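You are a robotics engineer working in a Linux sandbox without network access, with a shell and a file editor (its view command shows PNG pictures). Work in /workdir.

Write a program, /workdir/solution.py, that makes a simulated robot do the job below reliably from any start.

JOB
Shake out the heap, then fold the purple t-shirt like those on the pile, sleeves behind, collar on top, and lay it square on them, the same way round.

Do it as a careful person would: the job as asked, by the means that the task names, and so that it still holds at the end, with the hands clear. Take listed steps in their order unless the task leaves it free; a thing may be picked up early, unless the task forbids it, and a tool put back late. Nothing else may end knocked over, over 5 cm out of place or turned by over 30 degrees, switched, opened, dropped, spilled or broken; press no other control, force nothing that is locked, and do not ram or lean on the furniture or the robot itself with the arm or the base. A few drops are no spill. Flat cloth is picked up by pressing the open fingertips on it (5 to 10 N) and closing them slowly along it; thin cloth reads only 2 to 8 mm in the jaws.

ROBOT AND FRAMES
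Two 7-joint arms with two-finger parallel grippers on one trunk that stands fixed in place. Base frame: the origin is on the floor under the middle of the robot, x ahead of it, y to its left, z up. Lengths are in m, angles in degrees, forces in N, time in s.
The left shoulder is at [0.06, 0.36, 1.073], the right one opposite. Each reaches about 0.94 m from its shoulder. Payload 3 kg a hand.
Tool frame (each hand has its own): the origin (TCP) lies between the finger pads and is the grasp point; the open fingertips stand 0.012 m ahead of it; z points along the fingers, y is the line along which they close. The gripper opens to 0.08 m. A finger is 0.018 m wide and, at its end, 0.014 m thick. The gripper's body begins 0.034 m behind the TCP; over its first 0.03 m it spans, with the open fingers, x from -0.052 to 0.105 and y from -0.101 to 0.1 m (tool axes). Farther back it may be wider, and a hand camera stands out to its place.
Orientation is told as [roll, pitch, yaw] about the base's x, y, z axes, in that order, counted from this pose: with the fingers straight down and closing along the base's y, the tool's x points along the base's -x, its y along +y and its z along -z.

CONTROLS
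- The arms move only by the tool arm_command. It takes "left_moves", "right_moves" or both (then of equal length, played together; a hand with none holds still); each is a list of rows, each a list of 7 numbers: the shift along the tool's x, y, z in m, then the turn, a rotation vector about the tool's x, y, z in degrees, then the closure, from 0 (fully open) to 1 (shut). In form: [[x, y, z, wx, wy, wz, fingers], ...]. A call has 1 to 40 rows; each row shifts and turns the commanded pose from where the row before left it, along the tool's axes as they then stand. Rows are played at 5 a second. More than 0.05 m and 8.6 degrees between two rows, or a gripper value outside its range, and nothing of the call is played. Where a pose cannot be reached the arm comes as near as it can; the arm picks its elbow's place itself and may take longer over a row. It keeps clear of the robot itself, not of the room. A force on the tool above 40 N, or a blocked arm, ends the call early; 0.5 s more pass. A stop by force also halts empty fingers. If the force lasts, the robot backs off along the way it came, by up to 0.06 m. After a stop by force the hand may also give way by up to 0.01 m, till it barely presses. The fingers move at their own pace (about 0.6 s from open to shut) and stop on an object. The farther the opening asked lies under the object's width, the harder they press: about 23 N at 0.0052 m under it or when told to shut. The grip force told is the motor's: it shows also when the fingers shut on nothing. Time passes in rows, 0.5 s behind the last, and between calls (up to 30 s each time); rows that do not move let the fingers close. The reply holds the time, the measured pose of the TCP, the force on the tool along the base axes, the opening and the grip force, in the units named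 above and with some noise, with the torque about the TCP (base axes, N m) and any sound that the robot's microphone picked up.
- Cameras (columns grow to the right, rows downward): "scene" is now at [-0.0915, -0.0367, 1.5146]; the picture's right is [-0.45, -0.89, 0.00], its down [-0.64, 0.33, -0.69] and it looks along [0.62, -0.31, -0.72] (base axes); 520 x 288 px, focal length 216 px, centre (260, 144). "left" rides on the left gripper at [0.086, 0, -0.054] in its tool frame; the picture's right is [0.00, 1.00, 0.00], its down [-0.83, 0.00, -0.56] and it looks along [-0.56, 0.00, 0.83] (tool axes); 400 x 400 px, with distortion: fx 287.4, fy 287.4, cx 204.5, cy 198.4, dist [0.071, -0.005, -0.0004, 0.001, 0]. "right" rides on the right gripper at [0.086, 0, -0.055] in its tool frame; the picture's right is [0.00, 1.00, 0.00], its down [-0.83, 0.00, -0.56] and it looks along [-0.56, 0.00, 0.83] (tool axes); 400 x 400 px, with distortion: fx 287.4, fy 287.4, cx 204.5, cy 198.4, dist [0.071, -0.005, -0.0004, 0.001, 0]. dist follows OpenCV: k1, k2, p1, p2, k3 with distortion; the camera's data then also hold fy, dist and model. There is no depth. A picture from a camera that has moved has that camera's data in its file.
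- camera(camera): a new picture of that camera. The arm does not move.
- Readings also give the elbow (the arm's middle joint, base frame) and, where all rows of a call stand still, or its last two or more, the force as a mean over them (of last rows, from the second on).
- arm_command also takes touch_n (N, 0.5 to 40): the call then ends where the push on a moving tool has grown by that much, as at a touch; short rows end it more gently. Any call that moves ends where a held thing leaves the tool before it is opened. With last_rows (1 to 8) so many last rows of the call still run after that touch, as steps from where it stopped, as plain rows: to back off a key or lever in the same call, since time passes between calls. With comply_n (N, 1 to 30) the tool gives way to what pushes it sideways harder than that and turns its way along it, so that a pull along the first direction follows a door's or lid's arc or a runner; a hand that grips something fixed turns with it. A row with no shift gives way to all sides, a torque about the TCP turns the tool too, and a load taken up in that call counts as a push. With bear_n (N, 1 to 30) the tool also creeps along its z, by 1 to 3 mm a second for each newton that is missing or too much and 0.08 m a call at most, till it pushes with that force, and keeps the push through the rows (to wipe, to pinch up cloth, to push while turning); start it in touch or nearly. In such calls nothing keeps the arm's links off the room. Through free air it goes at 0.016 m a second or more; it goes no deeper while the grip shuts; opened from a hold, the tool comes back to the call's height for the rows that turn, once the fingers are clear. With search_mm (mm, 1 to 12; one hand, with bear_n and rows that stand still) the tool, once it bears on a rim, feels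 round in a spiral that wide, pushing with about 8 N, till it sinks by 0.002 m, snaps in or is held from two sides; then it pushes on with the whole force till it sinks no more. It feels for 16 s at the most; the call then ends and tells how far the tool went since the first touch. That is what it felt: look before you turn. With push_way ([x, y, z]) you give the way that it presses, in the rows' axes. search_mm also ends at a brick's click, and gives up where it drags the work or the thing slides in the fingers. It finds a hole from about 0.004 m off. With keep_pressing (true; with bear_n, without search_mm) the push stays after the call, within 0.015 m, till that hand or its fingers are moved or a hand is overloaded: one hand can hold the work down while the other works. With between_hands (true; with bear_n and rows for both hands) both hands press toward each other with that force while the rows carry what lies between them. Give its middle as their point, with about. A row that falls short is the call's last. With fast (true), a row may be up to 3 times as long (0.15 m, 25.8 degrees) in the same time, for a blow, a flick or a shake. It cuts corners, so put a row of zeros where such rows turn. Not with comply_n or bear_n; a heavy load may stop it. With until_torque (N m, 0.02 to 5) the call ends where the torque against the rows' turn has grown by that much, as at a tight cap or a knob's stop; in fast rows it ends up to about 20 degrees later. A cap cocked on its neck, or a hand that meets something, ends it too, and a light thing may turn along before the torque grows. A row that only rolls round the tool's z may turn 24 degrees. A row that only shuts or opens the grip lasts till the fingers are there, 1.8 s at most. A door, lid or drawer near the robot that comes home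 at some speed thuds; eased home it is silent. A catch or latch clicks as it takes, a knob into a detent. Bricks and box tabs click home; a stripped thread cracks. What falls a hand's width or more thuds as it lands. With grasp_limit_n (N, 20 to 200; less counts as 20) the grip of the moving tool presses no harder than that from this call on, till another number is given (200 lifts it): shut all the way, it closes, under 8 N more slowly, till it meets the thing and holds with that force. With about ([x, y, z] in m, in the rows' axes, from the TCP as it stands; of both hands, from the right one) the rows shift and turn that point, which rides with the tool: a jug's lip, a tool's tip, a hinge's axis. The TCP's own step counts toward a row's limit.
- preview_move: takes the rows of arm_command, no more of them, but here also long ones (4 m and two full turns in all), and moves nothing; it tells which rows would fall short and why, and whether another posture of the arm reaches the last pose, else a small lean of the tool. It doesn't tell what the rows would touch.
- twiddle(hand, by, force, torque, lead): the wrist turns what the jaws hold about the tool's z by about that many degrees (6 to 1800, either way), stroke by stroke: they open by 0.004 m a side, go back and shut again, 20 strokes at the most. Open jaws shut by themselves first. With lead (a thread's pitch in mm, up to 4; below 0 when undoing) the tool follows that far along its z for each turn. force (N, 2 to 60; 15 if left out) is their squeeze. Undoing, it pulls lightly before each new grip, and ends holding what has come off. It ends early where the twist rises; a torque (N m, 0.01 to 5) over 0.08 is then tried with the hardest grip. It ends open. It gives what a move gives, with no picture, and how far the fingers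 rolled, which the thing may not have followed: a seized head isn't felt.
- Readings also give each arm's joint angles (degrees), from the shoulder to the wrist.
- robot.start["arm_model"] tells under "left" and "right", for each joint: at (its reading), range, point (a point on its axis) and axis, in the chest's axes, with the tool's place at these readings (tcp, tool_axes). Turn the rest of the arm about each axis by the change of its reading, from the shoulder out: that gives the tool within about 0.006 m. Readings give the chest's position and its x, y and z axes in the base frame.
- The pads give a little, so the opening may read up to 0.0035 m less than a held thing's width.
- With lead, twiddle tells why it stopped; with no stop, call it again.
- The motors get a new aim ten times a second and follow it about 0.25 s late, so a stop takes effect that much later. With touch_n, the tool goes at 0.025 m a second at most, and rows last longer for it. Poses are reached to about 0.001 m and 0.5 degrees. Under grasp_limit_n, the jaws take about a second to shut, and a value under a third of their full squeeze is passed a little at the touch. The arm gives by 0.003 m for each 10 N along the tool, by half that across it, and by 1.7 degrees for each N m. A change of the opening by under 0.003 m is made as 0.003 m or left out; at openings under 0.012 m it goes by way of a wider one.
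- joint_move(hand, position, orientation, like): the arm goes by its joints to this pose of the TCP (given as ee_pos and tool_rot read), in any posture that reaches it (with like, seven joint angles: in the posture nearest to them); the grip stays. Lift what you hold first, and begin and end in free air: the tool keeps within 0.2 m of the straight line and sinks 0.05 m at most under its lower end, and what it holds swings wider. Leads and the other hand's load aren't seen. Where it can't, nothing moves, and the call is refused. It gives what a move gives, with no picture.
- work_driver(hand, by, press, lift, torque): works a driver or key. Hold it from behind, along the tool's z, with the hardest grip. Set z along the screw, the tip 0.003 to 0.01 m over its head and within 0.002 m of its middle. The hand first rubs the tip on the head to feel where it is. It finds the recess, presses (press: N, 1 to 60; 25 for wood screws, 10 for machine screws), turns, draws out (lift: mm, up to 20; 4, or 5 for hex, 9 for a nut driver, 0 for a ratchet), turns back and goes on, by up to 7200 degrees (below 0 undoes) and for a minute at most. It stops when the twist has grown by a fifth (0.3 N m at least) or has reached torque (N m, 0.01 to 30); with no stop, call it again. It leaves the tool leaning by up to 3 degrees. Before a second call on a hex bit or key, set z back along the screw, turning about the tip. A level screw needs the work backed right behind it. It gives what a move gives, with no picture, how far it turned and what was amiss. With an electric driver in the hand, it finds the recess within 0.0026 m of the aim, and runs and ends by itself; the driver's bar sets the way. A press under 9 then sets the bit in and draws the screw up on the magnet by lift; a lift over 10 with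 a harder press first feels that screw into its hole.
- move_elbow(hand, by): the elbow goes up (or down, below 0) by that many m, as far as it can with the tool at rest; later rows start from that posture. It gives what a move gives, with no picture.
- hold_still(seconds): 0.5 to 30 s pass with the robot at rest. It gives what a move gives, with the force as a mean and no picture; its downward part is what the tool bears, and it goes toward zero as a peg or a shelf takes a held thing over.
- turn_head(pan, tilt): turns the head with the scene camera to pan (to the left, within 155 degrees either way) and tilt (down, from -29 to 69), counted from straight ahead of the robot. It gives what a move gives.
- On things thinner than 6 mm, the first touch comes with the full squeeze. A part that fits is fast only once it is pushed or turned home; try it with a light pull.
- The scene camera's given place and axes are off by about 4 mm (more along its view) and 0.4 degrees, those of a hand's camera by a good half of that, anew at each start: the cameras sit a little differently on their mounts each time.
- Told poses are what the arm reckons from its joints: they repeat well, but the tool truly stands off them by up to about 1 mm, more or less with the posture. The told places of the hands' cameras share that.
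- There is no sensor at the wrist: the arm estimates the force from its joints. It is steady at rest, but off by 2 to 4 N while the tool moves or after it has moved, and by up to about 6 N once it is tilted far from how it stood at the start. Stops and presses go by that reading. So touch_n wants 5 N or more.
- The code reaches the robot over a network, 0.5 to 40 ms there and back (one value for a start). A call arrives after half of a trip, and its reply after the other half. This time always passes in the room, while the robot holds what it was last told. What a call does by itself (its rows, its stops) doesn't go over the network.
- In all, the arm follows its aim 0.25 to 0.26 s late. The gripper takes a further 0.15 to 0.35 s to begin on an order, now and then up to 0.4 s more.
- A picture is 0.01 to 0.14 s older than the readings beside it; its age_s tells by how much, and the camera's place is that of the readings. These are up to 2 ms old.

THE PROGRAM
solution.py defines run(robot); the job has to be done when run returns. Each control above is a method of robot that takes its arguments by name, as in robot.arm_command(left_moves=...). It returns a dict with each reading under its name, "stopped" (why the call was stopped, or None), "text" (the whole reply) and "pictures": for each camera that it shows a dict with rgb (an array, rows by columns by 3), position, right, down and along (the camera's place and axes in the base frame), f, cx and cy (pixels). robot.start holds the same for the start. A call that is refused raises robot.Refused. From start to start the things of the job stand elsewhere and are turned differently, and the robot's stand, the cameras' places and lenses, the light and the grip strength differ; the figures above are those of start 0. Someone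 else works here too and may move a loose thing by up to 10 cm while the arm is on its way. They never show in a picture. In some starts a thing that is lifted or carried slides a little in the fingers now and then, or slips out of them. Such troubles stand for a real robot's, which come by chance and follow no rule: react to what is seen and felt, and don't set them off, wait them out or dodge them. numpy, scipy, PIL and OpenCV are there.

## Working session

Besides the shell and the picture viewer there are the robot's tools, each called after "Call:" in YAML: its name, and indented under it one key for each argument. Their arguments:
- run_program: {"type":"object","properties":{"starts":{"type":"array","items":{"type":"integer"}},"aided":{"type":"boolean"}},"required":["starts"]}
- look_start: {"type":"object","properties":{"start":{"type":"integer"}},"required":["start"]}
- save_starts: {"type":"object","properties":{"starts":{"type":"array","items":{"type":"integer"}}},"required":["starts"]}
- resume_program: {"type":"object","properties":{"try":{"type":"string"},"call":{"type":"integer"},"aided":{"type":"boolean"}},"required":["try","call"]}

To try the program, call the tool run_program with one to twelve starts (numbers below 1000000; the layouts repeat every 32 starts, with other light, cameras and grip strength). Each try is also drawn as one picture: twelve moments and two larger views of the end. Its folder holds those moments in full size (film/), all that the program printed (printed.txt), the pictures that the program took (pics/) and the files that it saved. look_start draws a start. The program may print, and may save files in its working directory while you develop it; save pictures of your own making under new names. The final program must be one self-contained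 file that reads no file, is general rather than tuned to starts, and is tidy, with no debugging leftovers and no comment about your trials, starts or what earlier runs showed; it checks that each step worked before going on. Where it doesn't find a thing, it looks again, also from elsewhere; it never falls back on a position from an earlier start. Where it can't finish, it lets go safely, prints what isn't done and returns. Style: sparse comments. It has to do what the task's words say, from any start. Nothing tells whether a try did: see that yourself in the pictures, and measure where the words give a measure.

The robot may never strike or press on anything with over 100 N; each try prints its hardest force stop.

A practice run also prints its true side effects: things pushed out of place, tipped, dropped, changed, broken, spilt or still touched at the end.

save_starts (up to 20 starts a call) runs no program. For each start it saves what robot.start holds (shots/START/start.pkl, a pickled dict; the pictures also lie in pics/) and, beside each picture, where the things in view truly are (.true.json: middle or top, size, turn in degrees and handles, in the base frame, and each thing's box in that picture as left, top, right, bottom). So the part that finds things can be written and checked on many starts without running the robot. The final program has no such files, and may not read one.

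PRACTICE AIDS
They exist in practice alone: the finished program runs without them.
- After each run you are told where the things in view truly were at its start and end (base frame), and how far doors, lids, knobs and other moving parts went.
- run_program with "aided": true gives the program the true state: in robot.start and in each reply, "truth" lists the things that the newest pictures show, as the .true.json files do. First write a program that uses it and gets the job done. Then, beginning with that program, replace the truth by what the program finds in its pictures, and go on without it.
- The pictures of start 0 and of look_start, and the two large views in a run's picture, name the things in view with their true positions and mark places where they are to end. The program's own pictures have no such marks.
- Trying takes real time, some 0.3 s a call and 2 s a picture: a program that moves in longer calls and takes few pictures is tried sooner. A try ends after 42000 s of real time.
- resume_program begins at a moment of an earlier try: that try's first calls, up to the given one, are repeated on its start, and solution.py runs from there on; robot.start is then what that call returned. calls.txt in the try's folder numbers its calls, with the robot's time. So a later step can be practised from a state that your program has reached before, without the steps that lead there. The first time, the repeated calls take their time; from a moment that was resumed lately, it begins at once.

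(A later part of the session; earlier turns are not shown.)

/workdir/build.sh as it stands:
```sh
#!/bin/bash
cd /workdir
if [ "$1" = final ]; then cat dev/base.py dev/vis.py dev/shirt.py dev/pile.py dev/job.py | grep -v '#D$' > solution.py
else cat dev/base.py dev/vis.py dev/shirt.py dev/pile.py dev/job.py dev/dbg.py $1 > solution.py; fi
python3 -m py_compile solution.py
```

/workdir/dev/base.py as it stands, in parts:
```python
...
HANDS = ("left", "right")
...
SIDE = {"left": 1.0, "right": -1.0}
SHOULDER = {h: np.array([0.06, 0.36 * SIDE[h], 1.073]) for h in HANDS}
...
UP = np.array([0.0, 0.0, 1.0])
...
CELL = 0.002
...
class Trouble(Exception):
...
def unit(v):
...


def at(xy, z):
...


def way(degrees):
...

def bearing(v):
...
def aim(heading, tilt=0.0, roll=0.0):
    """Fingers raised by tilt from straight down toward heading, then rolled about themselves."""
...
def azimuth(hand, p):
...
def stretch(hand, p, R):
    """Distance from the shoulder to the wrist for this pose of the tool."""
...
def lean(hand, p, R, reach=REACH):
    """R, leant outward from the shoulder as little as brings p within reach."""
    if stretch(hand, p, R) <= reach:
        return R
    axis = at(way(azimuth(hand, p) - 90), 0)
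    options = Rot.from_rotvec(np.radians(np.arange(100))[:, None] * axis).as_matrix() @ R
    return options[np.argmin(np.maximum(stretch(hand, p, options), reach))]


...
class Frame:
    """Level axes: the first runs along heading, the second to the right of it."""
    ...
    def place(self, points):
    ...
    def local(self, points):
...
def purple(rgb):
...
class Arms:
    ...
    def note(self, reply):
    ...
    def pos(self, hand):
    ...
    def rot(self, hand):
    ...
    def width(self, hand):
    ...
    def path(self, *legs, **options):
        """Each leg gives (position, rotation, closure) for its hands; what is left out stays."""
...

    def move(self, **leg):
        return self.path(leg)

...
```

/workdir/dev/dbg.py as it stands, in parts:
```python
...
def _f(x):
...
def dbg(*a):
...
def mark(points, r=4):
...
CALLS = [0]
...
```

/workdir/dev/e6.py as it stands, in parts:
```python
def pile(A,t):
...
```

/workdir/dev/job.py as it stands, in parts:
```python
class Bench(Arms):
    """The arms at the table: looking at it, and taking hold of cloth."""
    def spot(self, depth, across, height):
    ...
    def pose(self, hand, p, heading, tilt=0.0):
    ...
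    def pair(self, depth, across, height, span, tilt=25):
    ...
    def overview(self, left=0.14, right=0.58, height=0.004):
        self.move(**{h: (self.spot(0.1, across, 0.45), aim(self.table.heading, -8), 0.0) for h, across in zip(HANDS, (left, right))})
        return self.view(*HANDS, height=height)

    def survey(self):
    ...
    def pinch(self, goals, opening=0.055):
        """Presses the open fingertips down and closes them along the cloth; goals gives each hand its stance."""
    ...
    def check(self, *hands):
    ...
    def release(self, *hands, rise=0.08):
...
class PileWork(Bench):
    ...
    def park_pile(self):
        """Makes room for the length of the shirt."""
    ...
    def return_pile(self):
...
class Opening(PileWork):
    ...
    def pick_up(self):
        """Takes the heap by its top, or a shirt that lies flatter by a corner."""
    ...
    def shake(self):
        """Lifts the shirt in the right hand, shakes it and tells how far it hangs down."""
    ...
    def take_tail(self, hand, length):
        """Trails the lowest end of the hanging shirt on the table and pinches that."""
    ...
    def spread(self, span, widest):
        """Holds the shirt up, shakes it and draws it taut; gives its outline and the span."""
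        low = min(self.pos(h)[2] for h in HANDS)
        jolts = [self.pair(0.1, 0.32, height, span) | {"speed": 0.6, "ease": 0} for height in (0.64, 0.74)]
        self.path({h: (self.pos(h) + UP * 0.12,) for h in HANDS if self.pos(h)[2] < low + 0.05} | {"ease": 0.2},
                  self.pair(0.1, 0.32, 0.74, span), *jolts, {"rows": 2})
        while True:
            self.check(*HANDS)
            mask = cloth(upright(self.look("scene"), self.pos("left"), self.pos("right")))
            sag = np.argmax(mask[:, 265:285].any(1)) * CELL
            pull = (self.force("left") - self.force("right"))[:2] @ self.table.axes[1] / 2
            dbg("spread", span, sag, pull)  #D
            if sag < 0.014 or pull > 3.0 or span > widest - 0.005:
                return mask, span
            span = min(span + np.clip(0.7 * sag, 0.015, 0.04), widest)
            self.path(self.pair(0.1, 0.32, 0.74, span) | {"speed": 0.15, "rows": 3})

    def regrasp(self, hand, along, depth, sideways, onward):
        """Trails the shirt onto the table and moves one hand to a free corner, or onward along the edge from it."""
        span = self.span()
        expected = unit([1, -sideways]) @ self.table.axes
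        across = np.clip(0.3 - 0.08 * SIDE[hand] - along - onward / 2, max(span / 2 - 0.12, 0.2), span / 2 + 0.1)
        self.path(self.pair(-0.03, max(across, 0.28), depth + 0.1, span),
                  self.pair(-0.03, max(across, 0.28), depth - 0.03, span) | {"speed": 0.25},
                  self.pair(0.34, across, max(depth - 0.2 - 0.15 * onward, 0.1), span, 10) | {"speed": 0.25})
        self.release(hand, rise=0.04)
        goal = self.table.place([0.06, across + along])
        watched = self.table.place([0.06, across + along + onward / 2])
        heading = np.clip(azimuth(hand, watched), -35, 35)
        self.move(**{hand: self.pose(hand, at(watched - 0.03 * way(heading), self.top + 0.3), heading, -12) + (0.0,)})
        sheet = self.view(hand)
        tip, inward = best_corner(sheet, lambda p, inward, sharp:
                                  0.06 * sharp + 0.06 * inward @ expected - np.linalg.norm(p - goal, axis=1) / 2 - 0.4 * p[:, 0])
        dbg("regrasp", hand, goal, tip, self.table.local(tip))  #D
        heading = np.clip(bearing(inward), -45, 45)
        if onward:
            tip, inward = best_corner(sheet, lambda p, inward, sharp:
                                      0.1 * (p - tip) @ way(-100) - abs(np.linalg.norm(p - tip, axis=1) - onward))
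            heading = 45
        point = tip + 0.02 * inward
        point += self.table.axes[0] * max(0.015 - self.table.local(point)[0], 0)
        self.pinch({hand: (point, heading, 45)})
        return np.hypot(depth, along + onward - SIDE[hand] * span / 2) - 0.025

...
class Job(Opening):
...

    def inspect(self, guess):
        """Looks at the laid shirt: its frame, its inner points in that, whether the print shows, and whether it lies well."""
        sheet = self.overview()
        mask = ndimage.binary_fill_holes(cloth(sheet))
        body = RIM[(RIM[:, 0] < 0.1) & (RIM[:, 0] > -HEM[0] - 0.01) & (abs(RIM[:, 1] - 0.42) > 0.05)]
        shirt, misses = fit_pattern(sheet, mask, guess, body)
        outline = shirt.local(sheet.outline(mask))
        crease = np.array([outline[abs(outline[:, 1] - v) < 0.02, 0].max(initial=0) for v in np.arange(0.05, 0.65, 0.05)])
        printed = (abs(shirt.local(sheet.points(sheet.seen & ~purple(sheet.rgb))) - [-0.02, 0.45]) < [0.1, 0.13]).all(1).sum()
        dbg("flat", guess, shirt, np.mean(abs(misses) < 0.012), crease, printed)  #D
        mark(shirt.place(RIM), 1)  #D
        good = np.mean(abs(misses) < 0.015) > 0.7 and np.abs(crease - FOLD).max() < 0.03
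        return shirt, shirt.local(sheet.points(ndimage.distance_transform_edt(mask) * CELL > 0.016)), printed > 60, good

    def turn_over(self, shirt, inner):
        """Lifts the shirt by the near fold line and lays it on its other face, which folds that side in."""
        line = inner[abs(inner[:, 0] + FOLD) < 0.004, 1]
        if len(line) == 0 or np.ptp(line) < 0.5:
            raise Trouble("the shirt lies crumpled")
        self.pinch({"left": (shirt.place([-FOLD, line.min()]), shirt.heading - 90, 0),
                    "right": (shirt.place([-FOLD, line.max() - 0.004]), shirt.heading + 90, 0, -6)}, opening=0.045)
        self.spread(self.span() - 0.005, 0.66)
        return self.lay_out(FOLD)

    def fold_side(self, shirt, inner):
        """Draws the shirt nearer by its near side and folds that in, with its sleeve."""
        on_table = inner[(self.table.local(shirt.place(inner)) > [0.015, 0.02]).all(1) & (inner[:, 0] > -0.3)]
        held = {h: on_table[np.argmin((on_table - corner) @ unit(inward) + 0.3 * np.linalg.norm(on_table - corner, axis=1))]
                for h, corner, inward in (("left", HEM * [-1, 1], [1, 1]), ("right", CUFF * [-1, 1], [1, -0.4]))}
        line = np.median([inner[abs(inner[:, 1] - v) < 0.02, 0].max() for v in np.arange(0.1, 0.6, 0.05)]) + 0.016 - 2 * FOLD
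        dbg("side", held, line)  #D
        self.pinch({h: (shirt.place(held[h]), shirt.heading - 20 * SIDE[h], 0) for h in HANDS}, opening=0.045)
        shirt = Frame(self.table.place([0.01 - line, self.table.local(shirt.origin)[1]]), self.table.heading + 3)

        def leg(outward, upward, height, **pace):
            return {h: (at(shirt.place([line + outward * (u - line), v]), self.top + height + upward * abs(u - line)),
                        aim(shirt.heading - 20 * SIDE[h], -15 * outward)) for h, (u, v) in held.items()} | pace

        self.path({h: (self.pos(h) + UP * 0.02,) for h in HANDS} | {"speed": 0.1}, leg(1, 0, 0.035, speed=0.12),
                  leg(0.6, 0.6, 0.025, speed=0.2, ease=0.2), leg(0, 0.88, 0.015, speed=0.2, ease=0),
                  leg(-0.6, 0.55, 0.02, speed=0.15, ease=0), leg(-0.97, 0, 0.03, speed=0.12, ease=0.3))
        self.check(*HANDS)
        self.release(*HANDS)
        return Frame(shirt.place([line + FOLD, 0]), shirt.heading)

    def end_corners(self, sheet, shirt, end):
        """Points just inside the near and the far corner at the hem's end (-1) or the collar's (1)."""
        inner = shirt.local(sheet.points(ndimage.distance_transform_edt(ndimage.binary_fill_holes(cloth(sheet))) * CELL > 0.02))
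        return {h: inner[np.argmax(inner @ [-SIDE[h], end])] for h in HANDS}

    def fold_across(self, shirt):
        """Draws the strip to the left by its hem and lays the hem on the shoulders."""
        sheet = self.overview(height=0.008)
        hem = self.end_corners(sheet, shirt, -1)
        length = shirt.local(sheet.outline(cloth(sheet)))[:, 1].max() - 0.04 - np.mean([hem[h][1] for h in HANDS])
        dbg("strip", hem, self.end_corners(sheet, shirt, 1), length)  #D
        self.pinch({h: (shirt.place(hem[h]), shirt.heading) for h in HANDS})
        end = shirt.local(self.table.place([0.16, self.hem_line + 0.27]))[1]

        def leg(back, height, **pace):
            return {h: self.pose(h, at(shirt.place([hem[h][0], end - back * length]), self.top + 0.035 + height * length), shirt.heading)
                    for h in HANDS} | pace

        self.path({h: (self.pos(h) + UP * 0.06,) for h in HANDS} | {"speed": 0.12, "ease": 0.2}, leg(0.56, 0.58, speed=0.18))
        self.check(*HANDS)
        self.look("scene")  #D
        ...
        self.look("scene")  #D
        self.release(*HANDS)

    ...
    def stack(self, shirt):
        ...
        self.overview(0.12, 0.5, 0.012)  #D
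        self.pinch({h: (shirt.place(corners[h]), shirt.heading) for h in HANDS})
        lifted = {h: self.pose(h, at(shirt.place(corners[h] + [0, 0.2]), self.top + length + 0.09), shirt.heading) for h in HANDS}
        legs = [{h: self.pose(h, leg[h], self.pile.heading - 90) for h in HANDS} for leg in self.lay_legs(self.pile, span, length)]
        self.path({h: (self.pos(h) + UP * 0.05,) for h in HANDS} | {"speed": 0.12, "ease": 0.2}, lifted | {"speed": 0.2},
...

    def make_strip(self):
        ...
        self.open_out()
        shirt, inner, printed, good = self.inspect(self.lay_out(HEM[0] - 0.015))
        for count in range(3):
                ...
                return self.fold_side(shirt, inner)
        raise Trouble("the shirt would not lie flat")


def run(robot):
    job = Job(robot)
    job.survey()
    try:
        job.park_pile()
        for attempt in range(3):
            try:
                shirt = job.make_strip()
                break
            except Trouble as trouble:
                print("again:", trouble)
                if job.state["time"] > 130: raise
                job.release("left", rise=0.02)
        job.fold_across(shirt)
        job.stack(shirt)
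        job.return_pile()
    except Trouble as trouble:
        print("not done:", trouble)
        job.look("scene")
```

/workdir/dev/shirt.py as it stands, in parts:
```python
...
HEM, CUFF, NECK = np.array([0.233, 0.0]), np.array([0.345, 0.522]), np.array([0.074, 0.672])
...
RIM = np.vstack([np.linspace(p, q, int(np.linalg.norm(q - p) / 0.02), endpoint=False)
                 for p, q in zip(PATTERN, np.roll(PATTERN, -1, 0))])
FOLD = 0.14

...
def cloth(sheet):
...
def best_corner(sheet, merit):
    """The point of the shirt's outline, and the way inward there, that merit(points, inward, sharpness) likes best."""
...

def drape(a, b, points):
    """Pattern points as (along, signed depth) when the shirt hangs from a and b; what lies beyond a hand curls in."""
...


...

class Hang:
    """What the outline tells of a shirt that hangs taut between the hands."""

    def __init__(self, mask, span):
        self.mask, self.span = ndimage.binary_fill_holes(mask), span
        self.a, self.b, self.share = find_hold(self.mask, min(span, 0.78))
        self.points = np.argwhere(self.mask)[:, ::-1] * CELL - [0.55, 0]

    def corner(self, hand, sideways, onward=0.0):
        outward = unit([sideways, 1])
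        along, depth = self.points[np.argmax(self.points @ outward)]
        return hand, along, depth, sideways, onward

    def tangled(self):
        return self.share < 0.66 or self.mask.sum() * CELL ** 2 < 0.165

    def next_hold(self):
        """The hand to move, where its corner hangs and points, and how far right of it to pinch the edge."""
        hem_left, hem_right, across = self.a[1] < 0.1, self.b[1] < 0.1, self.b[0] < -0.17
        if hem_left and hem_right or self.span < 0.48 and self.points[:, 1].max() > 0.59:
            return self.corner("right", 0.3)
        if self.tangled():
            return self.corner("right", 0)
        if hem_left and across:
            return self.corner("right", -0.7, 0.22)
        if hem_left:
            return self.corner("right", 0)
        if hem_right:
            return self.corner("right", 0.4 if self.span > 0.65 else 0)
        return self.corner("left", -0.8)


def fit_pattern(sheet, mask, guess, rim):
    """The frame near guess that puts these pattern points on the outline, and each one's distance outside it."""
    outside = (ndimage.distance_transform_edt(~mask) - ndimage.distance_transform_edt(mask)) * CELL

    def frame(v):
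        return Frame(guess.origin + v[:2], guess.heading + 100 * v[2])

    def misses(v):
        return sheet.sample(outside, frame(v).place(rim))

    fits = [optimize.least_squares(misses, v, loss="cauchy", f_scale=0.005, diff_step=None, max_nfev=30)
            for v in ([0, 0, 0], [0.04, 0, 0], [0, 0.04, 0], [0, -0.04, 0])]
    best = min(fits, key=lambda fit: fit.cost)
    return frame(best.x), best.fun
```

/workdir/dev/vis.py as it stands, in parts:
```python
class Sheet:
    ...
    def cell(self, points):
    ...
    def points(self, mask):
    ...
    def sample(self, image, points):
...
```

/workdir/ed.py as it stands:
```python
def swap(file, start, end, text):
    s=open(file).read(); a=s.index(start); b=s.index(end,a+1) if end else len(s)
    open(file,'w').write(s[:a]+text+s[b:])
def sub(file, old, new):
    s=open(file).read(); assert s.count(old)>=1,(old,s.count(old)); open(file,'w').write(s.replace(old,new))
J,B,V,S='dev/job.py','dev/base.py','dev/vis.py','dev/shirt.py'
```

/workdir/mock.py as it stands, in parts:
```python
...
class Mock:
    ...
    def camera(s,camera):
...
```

```bash
cd /workdir && python3 - <<'E'
from ed import *
sub(B,'''    options = Rot.from_rotvec(np.radians(np.arange(100))[:, None] * axis).as_matrix() @ R
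    return options[np.argmin(np.maximum(stretch(hand, p, options), reach))]''','''    options = Rot.from_rotvec(np.radians(np.arange(110))[:, None] * axis).as_matrix() @ R
    lengths = stretch(hand, p, options)
    return options[np.argmax((lengths <= reach) | (np.diff(lengths, append=9) > -0.0003))]''')
sub(B,'''    def move(self, **leg):''','''    def raise_elbows(self):
        """Brings back an elbow that has swung out to the side."""
        for hand in HANDS:
            wrist = self.pos(hand) - 0.207 * self.rot(hand)[:, 2]
            if abs((self.state[hand + "_elbow"] - SHOULDER[hand])[:2] @ way(azimuth(hand, wrist) + 90)) > 0.09:
                try:
                    self.note(self.robot.move_elbow(hand=hand, by=0.3))
                except self.robot.Refused:
                    dbg("elbow refused", sys.exc_info()[1])  #D
                    pass

    def move(self, **leg):''')
sub('dev/dbg.py','''"q", _f''','''"e", _f(np.round(s[h + "_elbow"], 2)), "q", _f''')
swap(S,'def drape(','def fit_pattern','''class Hang:
    """The outline of a shirt that hangs taut between the hands, as (right of their middle, below them)."""

    def __init__(self, mask, span):
        self.points, self.span = np.argwhere(ndimage.binary_fill_holes(mask))[:, ::-1] * CELL - [0.55, 0], span

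    def corner(self, sideways=0.0):
        return self.points[np.argmax(self.points @ [sideways, 1])]

    def depth(self, from_left):
        return self.points[abs(self.points[:, 0] + self.span / 2 - from_left) < 0.005, 1].max(initial=0)

    def hold(self):
        """What the left and the right hand have hold of."""
        along, depth = self.corner()
        area = len(self.points) * CELL ** 2
        foot = np.ptp(self.points[self.points[:, 1] > depth - 0.08, 0])
        left, right = self.depth(0.12), self.depth(self.span - 0.12)
        dbg("hang", self.span, along, depth, area, foot, self.depth(0.05), left, right)  #D
        if 0.495 < depth < 0.58 and foot > 0.33 and area > 0.19:
            return "cuffs"
        if self.span > 0.67 and 0.345 < depth < 0.49 and area > 0.14:
            if left < 0.2:
                return "hem and far cuff"
            if right < 0.19:
                return "cuff and far hem"
        if 0.5 < self.span < 0.68 and depth > 0.44 and along > -0.02 and foot < 0.27 and area > 0.18:
            return "hem and shoulder" if depth < 0.58 and self.depth(0.06) > 0.33 else "pleated side"
        return "tangle"


''')
swap(S,'def fit_pattern',None,'''def fit_pattern(sheet, mask, guess, rim):
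    """The frame near guess that puts these pattern points on the outline, and each one's distance outside it."""
    outside = (ndimage.distance_transform_edt(~mask) - ndimage.distance_transform_edt(mask)) * CELL

    def frame(v):
        return Frame(guess.origin + v[:2], guess.heading + 100 * v[2])

    def misses(v):
        return sheet.sample(outside, frame(v).place(rim))

    fits = [optimize.least_squares(misses, [x, y, 0], bounds=(-0.14, 0.14), loss="cauchy", f_scale=0.005, max_nfev=30)
            for x in (-0.02, 0.02) for y in (-0.03, 0.02, 0.07)]
    best = min(fits, key=lambda fit: fit.cost)
    return frame(best.x), best.fun
''')
sub(S,'FOLD = 0.14','FOLD = 0.138')
sub(J,'''                return mask, span
''','''                return Hang(mask, span)
''')
sub(J,'''draws it taut; gives its outline and the span."""''','''draws it taut."""''')
sub(J,'''{"rows": 2})
        while True:''','''{"rows": 2})
        self.raise_elbows()
        while True:''')
sub(J,'''        return self.view(*HANDS, height=height)''','''        self.raise_elbows()
        return self.view(*HANDS, height=height)''')
swap(J,'    def regrasp(','    def inspect','''    def watch(self, hand, goal):
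        """Lets go with this hand and looks at a place with its camera."""
        self.release(hand, rise=0.04)
        heading = np.clip(azimuth(hand, goal), -35, 35)
        self.move(**{hand: self.pose(hand, at(goal - 0.05 * way(heading), self.top + 0.3), heading, -12) + (0.0,)})
        return self.view(hand)

    def take_corner(self, hand, hang, sideways):
        """Trails the shirt onto the table and moves one hand over to a corner that hangs free."""
        span, (along, depth) = hang.span, hang.corner(sideways)
        expected = unit([1, -sideways]) @ self.table.axes
        across = np.clip(0.3 - 0.08 * SIDE[hand] - along, max(span / 2 - 0.08, 0.2), span / 2 + 0.1)
        self.path(self.pair(-0.03, max(across, 0.28), depth + 0.1, span),
                  self.pair(-0.03, max(across, 0.28), depth - 0.03, span) | {"speed": 0.25},
                  self.pair(0.33, across, max(depth - 0.2, 0.15), span, 10) | {"speed": 0.25})
        goal = self.table.place([0.06, across + along])
        tip, inward = best_corner(self.watch(hand, goal), lambda p, inward, sharp:
                                  0.06 * sharp + 0.06 * inward @ expected - np.linalg.norm(p - goal, axis=1) / 2 - 0.4 * p[:, 0])
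        point = tip + 0.02 * inward
        point += self.table.axes[0] * max(0.015 - self.table.local(point)[0], 0)
        self.pinch({hand: (point, np.clip(bearing(inward), -45, 45), 45)})
        span = np.hypot(depth, along - SIDE[hand] * span / 2) - 0.025
        return self.spread(span - 0.01, min(span + 0.08, 0.8))

    def take_shoulder(self, hang):
        """Lays the shirt toward the robot, so that its far layer is on top, and takes the shoulder of that layer."""
        span, depth, across = hang.span, hang.corner()[1], hang.span / 2 - 0.04
        self.path(self.pair(0.33, across, depth + 0.05, span) | {"speed": 0.3},
                  self.pair(0.0, across, 0.17, span, 0) | {"speed": 0.22})
        goal = self.table.place([0.27, 0.43])
        tip, inward = best_corner(self.watch("right", goal), lambda p, inward, sharp:
                                  -abs(self.table.local(p) - [0.33, 0.43]) @ [0.2, 1] - 0.05 * (inward[:, 0] > 0))
        self.pinch({"right": (tip + 0.02 * inward, 115, 15)}, opening=0.05)
        return self.spread(0.6, 0.67)

    def hang_by_tails(self, fewest):
        """Shakes the shirt and takes its lowest end until it hangs at full length; the left hand takes the last one."""
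        if not 0.001 < self.width("right") < 0.025:
            self.pick_up()
            fewest = 0
        length = self.shake()
        for count in range(3):
            if length > 0.745 and count >= fewest:
                break
            self.take_tail("right", length)
            length = self.shake()
        self.take_tail("left", length)
        return self.spread(min(self.span() + 0.04, 0.75), 0.8)

    def open_out(self):
        hang = self.hang_by_tails(1)
        for _ in range(7):
            hold = hang.hold()
            dbg("hold", hold)  #D
            if hold == "hem and shoulder":
                return
            if hold == "tangle":
                break
            if hold == "hem and far cuff":
                hang = self.take_shoulder(hang)
            elif hold == "cuff and far hem":
                hang = self.take_corner("right", hang, 0.2)
            else:
                hang = self.take_corner("left", hang, -0.8 if hold == "cuffs" else 0.0)
        raise Trouble("the shirt did not open out")


class Job(Opening):
    def lay_out(self, hem):
        """Draws the shirt over the table's front edge until it lies flat; the left hand holds it hem from its middle."""
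        depth = next(d for d in np.arange(0.37, 0.2, -0.005)
                     if np.linalg.norm(self.table.place([d, self.hem_line]) - SHOULDER["left"][:2]) < 0.845)
        shirt = Frame(self.table.place([depth - FOLD, self.hem_line + 0.005]), self.table.heading + 5)
        held = {"left": (hem, 0.015), "right": (FOLD, 0.01 + np.sqrt(self.span() ** 2 - (hem - FOLD) ** 2))}

        def leg(back, height, farthest, **pace):
            return {h: self.pose(h, at(shirt.place([min(u - back, farthest), v]), self.top + height), shirt.heading - 75 * SIDE[h])
                    for h, (u, v) in held.items()} | pace

        self.path(leg(0, 0.58, -0.28, speed=0.3), leg(0, 0.24, -0.28, speed=0.3),
                  leg(0.07, 0.14, FOLD + 0.015, speed=0.2, ease=0.3), leg(0, 0.025, FOLD, speed=0.15))
        self.check(*HANDS)
        self.release(*HANDS)
        return Frame(shirt.place([0.02, 0]), shirt.heading)

''')
swap(J,'    def inspect','    def turn_over','''    def inspect(self, guess):
        """Looks at the laid shirt: its frame, its inner points in that, whether the print shows, and how far it is off flat."""
        sheet = self.overview()
        mask = ndimage.binary_fill_holes(cloth(sheet))
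        body = RIM[(RIM[:, 0] < 0.1) & (RIM[:, 0] > -0.28)]
        shirt, misses = fit_pattern(sheet, mask, guess, body)
        outline = shirt.local(sheet.outline(mask))
        crease = np.array([outline[abs(outline[:, 1] - v) < 0.02, 0].max(initial=0) for v in np.arange(0.1, 0.65, 0.1)])
        printed = (abs(shirt.local(sheet.points(sheet.seen & ~purple(sheet.rgb))) - [-0.02, 0.43]) < [0.1, 0.11]).all(1).sum()
        dbg("flat", guess, shirt, np.percentile(abs(misses), [50, 90, 100]), crease, printed)  #D
        mark(shirt.place(RIM), 1)  #D
        error = max(np.percentile(abs(misses), 90), np.abs(crease - FOLD).max() - 0.005)
        return shirt, shirt.local(sheet.points(ndimage.distance_transform_edt(mask) * CELL > 0.016)), printed > 60, error

''')
swap(J,'    def fold_side','    def end_corners','''    def fold_side(self, shirt, inner):
        """Draws the shirt nearer by its near side and folds that in, with its sleeve."""
        on_table = inner[(self.table.local(shirt.place(inner)) > [0.022, 0.02]).all(1) & (inner[:, 0] > -0.31)]
        held = {h: on_table[np.argmin((on_table - corner) @ unit(inward) + 0.3 * np.linalg.norm(on_table - corner, axis=1))]
                for h, corner, inward in (("left", HEM * [-1, 1], [1, 1]), ("right", CUFF * [-1, 1], [1, -0.2]))}
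        line = np.median([inner[abs(inner[:, 1] - v) < 0.02, 0].max() for v in np.arange(0.3, 0.6, 0.05)]) + 0.016 - 2 * FOLD
        dbg("side", held, line)  #D
        self.pinch({h: (shirt.place(held[h]), shirt.heading - 80 * SIDE[h], 0) for h in HANDS}, opening=0.04)
        shirt = Frame(self.table.place([0.005 - line, self.table.local(shirt.origin)[1]]), self.table.heading + 3)

        def leg(outward, upward, height, short=0.0, **pace):
            roll = Rot.from_rotvec([0, 15, 0], degrees=True).as_matrix()
            return {h: (at(shirt.place([line + outward * (u - line) - short, v]), self.top + height + upward * abs(u - line)),
                        roll @ aim(shirt.heading - 80 * SIDE[h])) for h, (u, v) in held.items()} | pace

        self.path({h: (self.pos(h) + UP * 0.02,) for h in HANDS} | {"speed": 0.1}, leg(1, 0, 0.035, -0.01, speed=0.12),
                  leg(0.6, 0.6, 0.02, speed=0.2, ease=0.2), leg(0, 0.88, 0.005, 0.01, speed=0.2, ease=0),
                  leg(-0.6, 0.5, 0.015, 0.025, speed=0.15, ease=0), leg(-1, 0, 0.03, 0.03, speed=0.12, ease=0.3))
        self.check(*HANDS)
        self.release(*HANDS)
        return Frame(shirt.place([line + FOLD, 0]), shirt.heading)

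''')
sub(J,'''self.pinch({h: (shirt.place(hem[h]), shirt.heading) for h in HANDS})''','''self.pinch({h: (shirt.place(hem[h]), shirt.heading - 30 * SIDE[h], 0, 6) for h in HANDS}, opening=0.05)''')
sub(J,'''self.top + 0.035 + height * length), shirt.heading)
''','''self.top + 0.035 + height * length),
                                 shirt.heading - 30 * SIDE[h], 6)
''')
sub(J,'''self.pinch({h: (shirt.place(corners[h]), shirt.heading) for h in HANDS})''','''self.pinch({h: (shirt.place(corners[h]), shirt.heading - 30 * SIDE[h], 0, 6) for h in HANDS}, opening=0.05)''')
sub(J,'self.top + length + 0.09), shirt.heading) for','self.top + length + 0.09), shirt.heading - 30 * SIDE[h]) for')
sub(J,'self.pose(h, leg[h], self.pile.heading - 90)','self.pose(h, leg[h], self.pile.heading - 75 - 15 * SIDE[h])')
sub(J,'[:, 1].max() - 0.04 - np.mean','[:, 1].max() - 0.055 - np.mean')
swap(J,'        shirt, inner, printed, good = self.inspect(self.lay_out','        raise Trouble("the shirt would','''        shirt, inner, printed, error = self.inspect(self.lay_out(HEM[0] - 0.015))
        for count in range(4):
            shirt, inner, printed, error = self.inspect(self.turn_over(shirt, inner))
            if not printed and error < 0.025:
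                return self.fold_side(shirt, inner)
            if error > 0.08:
                break
''')
open('dev/x2.py','w').write('''

def run(robot):
    job = Job(robot)
    job.survey()
    job.park_pile()
    job.pick_up()
    job.path(dict(right=(job.pos("right") + UP * 0.5,)), dict(right=job.pose("right", job.spot(0.47, 0.35, 0.45), 10, 50)),
             dict(right=job.pose("right", job.spot(0.49, 0.35, 0.2), 10, 50), speed=0.2))
    job.release("right")
    shape = []
    def view(*hands, height=0.004):
        sheet = Bench.view(job, *hands, height=height)
        if shape:
            sheet.rgb[:] = (220, 190, 140); sheet.seen[:] = True
            cv2.fillPoly(sheet.rgb, [sheet.cell(shape[0])[:, ::-1].astype(np.int32)], (130, 100, 190))
        return sheet
    job.view = view
    job.check = lambda *h: None
    play = job.play
    def soft(*a, **k):
        t = time.time()
        try: return play(*a, **k)
        except Trouble as e: print(CALLS[0], e)
        finally: dbg("real", time.time() - t)
    job.play = soft
    job.move(**job.pair(0.1, 0.32, 0.74, 0.61))
    job.move(**job.pair(-0.03, 0.3, 0.5, 0.61))
    job.move(**job.pair(0.1, 0.32, 0.74, 0.61))
    job.raise_elbows()
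    shirt = Frame(job.table.place([0.143, job.hem_line]), job.table.heading + 3)
    shape[:] = [shirt.place([[-0.138, 0], [0.138, 0], [0.138, 0.67], [-0.138, 0.67]])]
    job.fold_across(shirt)
    shape[:] = [shirt.place([[-0.138, -0.02], [0.138, -0.02], [0.138, 0.31], [0.07, 0.34], [-0.07, 0.34], [-0.138, 0.31]])]
    job.stack(shirt)
    job.return_pile()
''')
E
./build.sh dev/x2.py
```

```text
(no output)
```

Call:
run_program:
  starts: [0,4,9]
  aided: true

```text
start 0: the program crashed; ended at 99 s after 57 calls; force stops 0; side effects: tee pile was pushed out of place; picture: runs/013_start0/film.png
truly, at the start (base frame, m): purple t-shirt middle [0.658, -0.323, 0.787], its own corners (two of the hem, then the upper outer ends) [[0.717, -0.422, 0.746], [0.702, -0.36, 0.745], [0.769, -0.252, 0.755], [0.734, -0.335, 0.745]], the middle of its top edge [0.642, -0.247, 0.767], 13% lying open
truly, at the end (base frame, m): purple t-shirt middle [0.945, -0.278, 0.789], its own corners (two of the hem, then the upper outer ends) [[1.009, -0.365, 0.746], [0.956, -0.259, 0.75], [0.98, -0.27, 0.753], [1.057, -0.302, 0.755]], the middle of its top edge [0.882, -0.205, 0.769], 12% lying open; folded yellow t-shirt middle [0.589, -0.458, 0.773], turned -64.0 degrees; folded teal t-shirt middle [0.614, -0.485, 0.753], turned -67.0 degrees; paperback book middle [0.669, 0.4, 0.736], turned -89.0 degrees; paperback book middle [0.671, 0.397, 0.725], turned -93.0 degrees
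truly, parts that move: high A sharp key turns from 0 (shut) to 5 (open) degrees: -0 at the start, -0 to -0 on the way, -0 at the end; high G sharp key turns from 0 (shut) to 5 (open) degrees: -0 at the start, -0 to -0 on the way, -0 at the end; high F sharp key turns from 0 (shut) to 5 (open) degrees: -0 at the start, -0 to -0 on the way, -0 at the end; top C key turns from 0 (shut) to 5 (open) degrees: -0 at the start, -0 to -0 on the way, -0 at the end
31 the left hand fell short
Traceback (most recent call last):
  File "solution.py", line 1004, in run
    job.stack(shirt)
    ~~~~~~~~~^^^^^^^
  File "solution.py", line 880, in stack
    self.fetch_pile(self.handy_place(outline[::5]))
    ~~~~~~~~~~~~~~~^^^^^^^^^^^^^^^^^^^^^^^^^^^^^^^^
  File "solution.py", line 613, in fetch_pile
    raise Trouble("the pile would not come within reach of both hands")
<run_path>.Trouble: the pile would not come within reach of both hands

start 4: the program ran to its end; ended at 111 s after 62 calls; force stops 2, the hardest at 58 N; side effects: tee pile was pushed out of place; picture: runs/013_start4/film.png
truly, at the start (base frame, m): purple t-shirt middle [0.689, -0.244, 0.783], its own corners (two of the hem, then the upper outer ends) [[0.548, -0.233, 0.744], [0.686, -0.227, 0.743], [0.623, -0.339, 0.745], [0.604, -0.184, 0.743]], the middle of its top edge [0.827, -0.222, 0.751], 13% lying open
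truly, at the end (base frame, m): purple t-shirt middle [0.969, -0.191, 0.788], its own corners (two of the hem, then the upper outer ends) [[0.953, -0.169, 0.743], [1.013, -0.175, 0.831], [0.981, -0.279, 0.743], [0.95, -0.175, 0.743]], the middle of its top edge [1.077, -0.225, 0.764], 11% lying open; paperback book middle [0.613, 0.465, 0.734], turned -82.0 degrees; folded yellow t-shirt middle [0.692, -0.417, 0.771], turned -55.0 degrees; paperback book middle [0.615, 0.462, 0.723], turned -86.0 degrees; folded teal t-shirt middle [0.667, -0.403, 0.751], turned -60.0 degrees
truly, parts that move: high A sharp key turns from 0 (shut) to 5 (open) degrees: -0 at the start, -0 to -0 on the way, -0 at the end; high G sharp key turns from 0 (shut) to 5 (open) degrees: -0 at the start, -0 to -0 on the way, -0 at the end; high F sharp key turns from 0 (shut) to 5 (open) degrees: -0 at the start, -0 to -0 on the way, -0 at the end; top C key turns from 0 (shut) to 5 (open) degrees: -0 at the start, -0 to -0 on the way, -0 at the end; high B key turns from 0 (shut) to 5 (open) degrees: -0 at the start, -0 to -0 on the way, -0 at the end; high D sharp key turns from 0 (shut) to 5 (open) degrees: -0 at the start, -0 to -0 on the way, -0 at the end; high A key turns from 0 (shut) to 5 (open) degrees: -0 at the start, -0 to -0 on the way, -0 at the end; high C sharp key turns from 0 (shut) to 5 (open) degrees: -0 at the start, -0 to -0 on the way, -0 at the end
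28 the left hand fell short
30 the left hand fell short
48 stopped in row 11 (left hand): the force on the tool passed its limit at 58 N (the readings are from after the stop); the commanded pose is now the measured one
50 the left hand fell short
57 stopped in row 15 (right hand): the force on the tool passed its limit at 40 N (the readings are from after the stop); the commanded pose is now the measured one

start 9: the program ran to its end; ended at 112 s after 63 calls; force stops 2, the hardest at 65 N; side effects: tee pile was pushed out of place; picture: runs/013_start9/film.png
truly, at the start (base frame, m): purple t-shirt middle [0.664, -0.279, 0.779], its own corners (two of the hem, then the upper outer ends) [[0.604, -0.15, 0.74], [0.677, -0.267, 0.74], [0.549, -0.268, 0.741], [0.674, -0.175, 0.739]], the middle of its top edge [0.752, -0.388, 0.747], 13% lying open; folded yellow t-shirt middle [0.684, -0.68, 0.768], turned -104.0 degrees; folded teal t-shirt middle [0.686, -0.688, 0.747], turned -107.0 degrees
truly, at the end (base frame, m): purple t-shirt middle [0.949, -0.23, 0.777], its own corners (two of the hem, then the upper outer ends) [[0.883, -0.257, 0.74], [0.961, -0.265, 0.74], [0.981, -0.342, 0.74], [0.912, -0.202, 0.739]], the middle of its top edge [1.019, -0.225, 0.74], 14% lying open; paperback book middle [0.654, 0.433, 0.73], turned -87.0 degrees; paperback book middle [0.656, 0.429, 0.719], turned -91.0 degrees; folded yellow t-shirt middle [0.678, -0.52, 0.768], turned -66.0 degrees
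truly, parts that move: top C key turns from 0 (shut) to 5 (open) degrees: -0 at the start, -0 to -0 on the way, -0 at the end
49 stopped in row 11 (left hand): the force on the tool passed its limit at 65 N (the readings are from after the stop); the commanded pose is now the measured one
51 the left hand fell short
58 stopped in row 17 (right hand): the force on the tool passed its limit at 40 N (the readings are from after the stop); the commanded pose is now the measured one
```

```bash
cd /workdir && wc -l dev/*.py && cat dev/base.py
```

```text
  238 dev/base.py
  187 dev/base_old.py
   16 dev/col.py
   43 dev/dbg.py
   19 dev/e1.py
   59 dev/e2.py
   37 dev/e3.py
   12 dev/e4.py
  151 dev/e5.py
   31 dev/e6.py
  481 dev/job.py
  417 dev/job_old.py
   23 dev/pile.py
   83 dev/shirt.py
  101 dev/vis.py
   15 dev/x1.py
   36 dev/x2.py
 1949 total
import numpy as np
import cv2
from scipy import ndimage, optimize
from scipy.spatial.transform import Rotation as Rot

HANDS = ("left", "right")
OTHER = {"left": "right", "right": "left"}
SIDE = {"left": 1.0, "right": -1.0}
SHOULDER = {h: np.array([0.06, 0.36 * SIDE[h], 1.073]) for h in HANDS}
DOWN = np.diag([-1.0, 1.0, -1.0])
UP = np.array([0.0, 0.0, 1.0])
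TIP = 0.012
CELL = 0.002
REACH = 0.695
PALM = np.array([(x, y, -0.034) for x, side in ((-0.052, 0.03), (0.0, 0.105), (0.105, 0.025)) for y in (-side, side)])


class Trouble(Exception):
    pass


def unit(v):
    v = np.asarray(v, float)
    return v / (np.linalg.norm(v) + 1e-12)


def at(xy, z):
    return np.array([xy[0], xy[1], z], float)


def way(degrees):
    return np.array([np.cos(np.radians(degrees)), np.sin(np.radians(degrees))])


def bearing(v):
    return float(np.degrees(np.arctan2(v[1], v[0])))


def wrap(degrees):
    return (degrees + 180.0) % 360.0 - 180.0


def rpy(roll=0, pitch=0, yaw=0):
    return Rot.from_euler("xyz", [roll, pitch, yaw], degrees=True).as_matrix() @ DOWN


def aim(heading, tilt=0.0, roll=0.0):
    """Fingers raised by tilt from straight down toward heading, then rolled about themselves."""
    return Rot.from_euler("zyz", [roll, -tilt, heading], degrees=True).as_matrix() @ DOWN


def azimuth(hand, p):
    return bearing(np.asarray(p)[:2] - SHOULDER[hand][:2])


def stretch(hand, p, R):
    """Distance from the shoulder to the wrist for this pose of the tool."""
    v = np.asarray(p) - 0.207 * R[..., 2] - SHOULDER[hand]
    along = np.sum(v * R[..., 2], -1)
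    return np.hypot(along, np.sqrt(abs(np.sum(v * v, -1) - along ** 2)) - 0.088)


def lean(hand, p, R, reach=REACH):
    """R, leant outward from the shoulder as little as brings p within reach."""
    if stretch(hand, p, R) <= reach:
        return R
    axis = at(way(azimuth(hand, p) - 90), 0)
    options = Rot.from_rotvec(np.radians(np.arange(110))[:, None] * axis).as_matrix() @ R
    lengths = stretch(hand, p, options)
    return options[np.argmax((lengths <= reach) | (np.diff(lengths, append=9) > -0.0003))]


def wrist_turn(hand, p, heading):
    """How far this heading turns the last joint from the middle of its range."""
    return wrap(heading - azimuth(hand, p) + 45 * SIDE[hand])


def to_angles(hand, p, R):
    """The swing of the fingers from straight down (two numbers) and their heading, unwrapped for the wrist."""
    swing = unit(np.cross(-UP, R[:, 2])) * np.degrees(np.arccos(np.clip(-R[2, 2], -1, 1)))
    heading = bearing(-Rot.from_rotvec(-swing, degrees=True).apply(R[:, 0]))
    return at(swing, wrist_turn(hand, p, heading) + azimuth(hand, p) - 45 * SIDE[hand])


def from_angles(angles):
    return Rot.from_rotvec(at(angles, 0), degrees=True).as_matrix() @ aim(angles[2])


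class Frame:
    """Level axes: the first runs along heading, the second to the right of it."""

    def __init__(self, origin, heading):
        self.origin, self.heading = np.asarray(origin, float)[:2], heading
        self.axes = np.array([way(heading), way(heading - 90)])

    def place(self, points):
        return self.origin + np.asarray(points, float) @ self.axes

    def local(self, points):
        return (np.asarray(points, float)[..., :2] - self.origin) @ self.axes.T


def project(pic, points):
    d = np.asarray(points, float) - pic["position"]
    z = np.maximum(d @ pic["along"], 1e-3)
    x, y = d @ pic["right"] / z, d @ pic["down"] / z
    if "dist" in pic:
        k1, k2, p1, p2, _ = pic["dist"]
        r = np.minimum(x * x + y * y, 3.0)
        k = 1 + k1 * r + k2 * r * r
        x, y = x * k + 2 * p1 * x * y + p2 * (r + 2 * x * x), y * k + p1 * (r + 2 * y * y) + 2 * p2 * x * y
    return np.stack([pic["cx"] + pic["f"] * x, pic["cy"] + pic.get("fy", pic["f"]) * y], -1)


def rays(pic, pixels):
    uv = np.asarray(pixels, float).reshape(-1, 1, 2)
    K = np.array([[pic["f"], 0, pic["cx"]], [0, pic.get("fy", pic["f"]), pic["cy"]], [0, 0, 1]])
    n = cv2.undistortPoints(uv, K, np.asarray(pic.get("dist", np.zeros(5)), float)).reshape(-1, 2)
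    d = n[:, :1] * pic["right"] + n[:, 1:] * pic["down"] + pic["along"]
    return d / np.linalg.norm(d, axis=1, keepdims=True)


def on_plane(pic, pixels, point, normal=UP):
    d = rays(pic, pixels)
    return pic["position"] + d * (np.dot(point - pic["position"], normal) / (d @ normal))[:, None]


def purple(rgb):
    r, g, b = np.moveaxis(cv2.GaussianBlur(rgb, (3, 3), 0).astype(np.float32) + 4, -1, 0)
    return (b > 1.13 * g) & (r > 0.98 * g) & (r < 1.15 * b)


def largest(mask):
    labels, n = ndimage.label(mask)
    if n == 0:
        return mask
    return labels == 1 + np.argmax(np.bincount(labels.ravel())[1:])


def pixels(mask):
    return np.argwhere(mask)[:, ::-1].astype(float)


class Arms:
    def __init__(self, robot):
        self.robot = robot
        self.state = dict(robot.start)
        self.closure = {h: 1.0 if self.width(h) < 0.025 else 1 - self.width(h) / 0.08 for h in HANDS}

    def note(self, reply):
        self.state.update(reply)
        return reply

    def pos(self, hand):
        return np.array(self.state[hand + "_ee_pos"], float)

    def rot(self, hand):
        return rpy(*self.state[hand + "_tool_rot"])

    def width(self, hand):
        return self.state[hand + "_width"]

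    def span(self):
        return np.linalg.norm(self.pos("left") - self.pos("right"))

    def force(self, hand):
        return np.array(self.state[hand + "_contact_force"], float)

    def look(self, camera):
        pic = dict(self.note(self.robot.camera(camera=camera))["pictures"][camera])
        if camera in HANDS:
            pic["fingers"] = finger_corners(self.pos(camera), self.rot(camera), self.width(camera))
        return pic

    def play(self, tracks, **options):
        """Plays a list of (position, rotation, closure) for each hand, five a second, and checks the arrival."""
        rows = {}
        for hand, track in tracks.items():
            p, R = self.pos(hand), self.rot(hand)
            rows[hand] = []
            for q, S, closure in track:
                turn = Rot.from_matrix(R.T @ S).as_rotvec(degrees=True)
                rows[hand].append([*map(float, R.T @ (q - p)), *map(float, turn), float(np.clip(closure, 0, 1))])
                if np.linalg.norm(q - p) > 0.049 or np.linalg.norm(turn) > 8.5:
                    options["fast"] = True
                p, R = q, S
                self.closure[hand] = closure
        for i in range(0, len(next(iter(rows.values()))), 40):
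            reply = self.note(self.robot.arm_command(**{h + "_moves": r[i:i + 40] for h, r in rows.items()}, **options))
            if "touch_n" in options:
                return reply
            if reply["stopped"]:
                raise Trouble(reply["stopped"])
            for hand, track in tracks.items():
                miss = self.pos(hand) - track[:i + 40][-1][0]
                if np.linalg.norm(miss) > (0.05 if "bear_n" in options else 0.025):
                    raise Trouble(f"the {hand} hand fell short")
        return reply

    def path(self, *legs, **options):
        """Each leg gives (position, rotation, closure) for its hands; what is left out stays."""
        hands = [h for h in HANDS if any(h in leg for leg in legs)]
        now = {h: (self.pos(h), self.rot(h), self.closure[h]) for h in hands}
        tracks = {h: [] for h in hands}
        for leg in legs:
            count, ends = leg.get("rows", 1), {}
            for h in hands:
                goal = [old if new is None else new for old, new in zip(now[h], [*leg.get(h, ()), None, None, None])]
                ends[h] = [np.r_[p, to_angles(h, p, R), c] for p, R, c in (now[h], goal)]
                change = ends[h][1] - ends[h][0]
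                count = max(count, 5 * np.linalg.norm(change[:3]) / leg.get("speed", 0.4),
                            5 * np.linalg.norm(change[3:6]) / leg.get("spin", 75.0))
            share = np.linspace(0, 1, int(np.ceil(count)) + 1)[1:]
            eased = share - leg.get("ease", 0.6) * np.sin(2 * np.pi * share) / (2 * np.pi)
            for h, (first, last) in ends.items():
                tracks[h] += [(v[:3], lean(h, v[:3], from_angles(v[3:6]), REACH + 0.012), v[6])
                              for v in first + eased[:, None] * (last - first)]
                now[h] = tracks[h][-1]
        return self.play(tracks, **options)

    def raise_elbows(self):
        """Brings back an elbow that has swung out to the side."""
        for hand in HANDS:
            wrist = self.pos(hand) - 0.207 * self.rot(hand)[:, 2]
            if abs((self.state[hand + "_elbow"] - SHOULDER[hand])[:2] @ way(azimuth(hand, wrist) + 90)) > 0.09:
                try:
                    self.note(self.robot.move_elbow(hand=hand, by=0.3))
                except self.robot.Refused:
                    dbg("elbow refused", sys.exc_info()[1])  #D
                    pass

    def move(self, **leg):
        return self.path(leg)

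    def grip(self, hands, closures, **options):
        """Steps the fingers through the closures; the tool rocks a little so that no row waits for them."""
        return self.play({h: [(self.pos(h) + 0.001 * self.rot(h)[:, 0] * ((i + 1) % 2), self.rot(h), c)
                              for i, c in enumerate(closures)] for h in hands}, **options)
```

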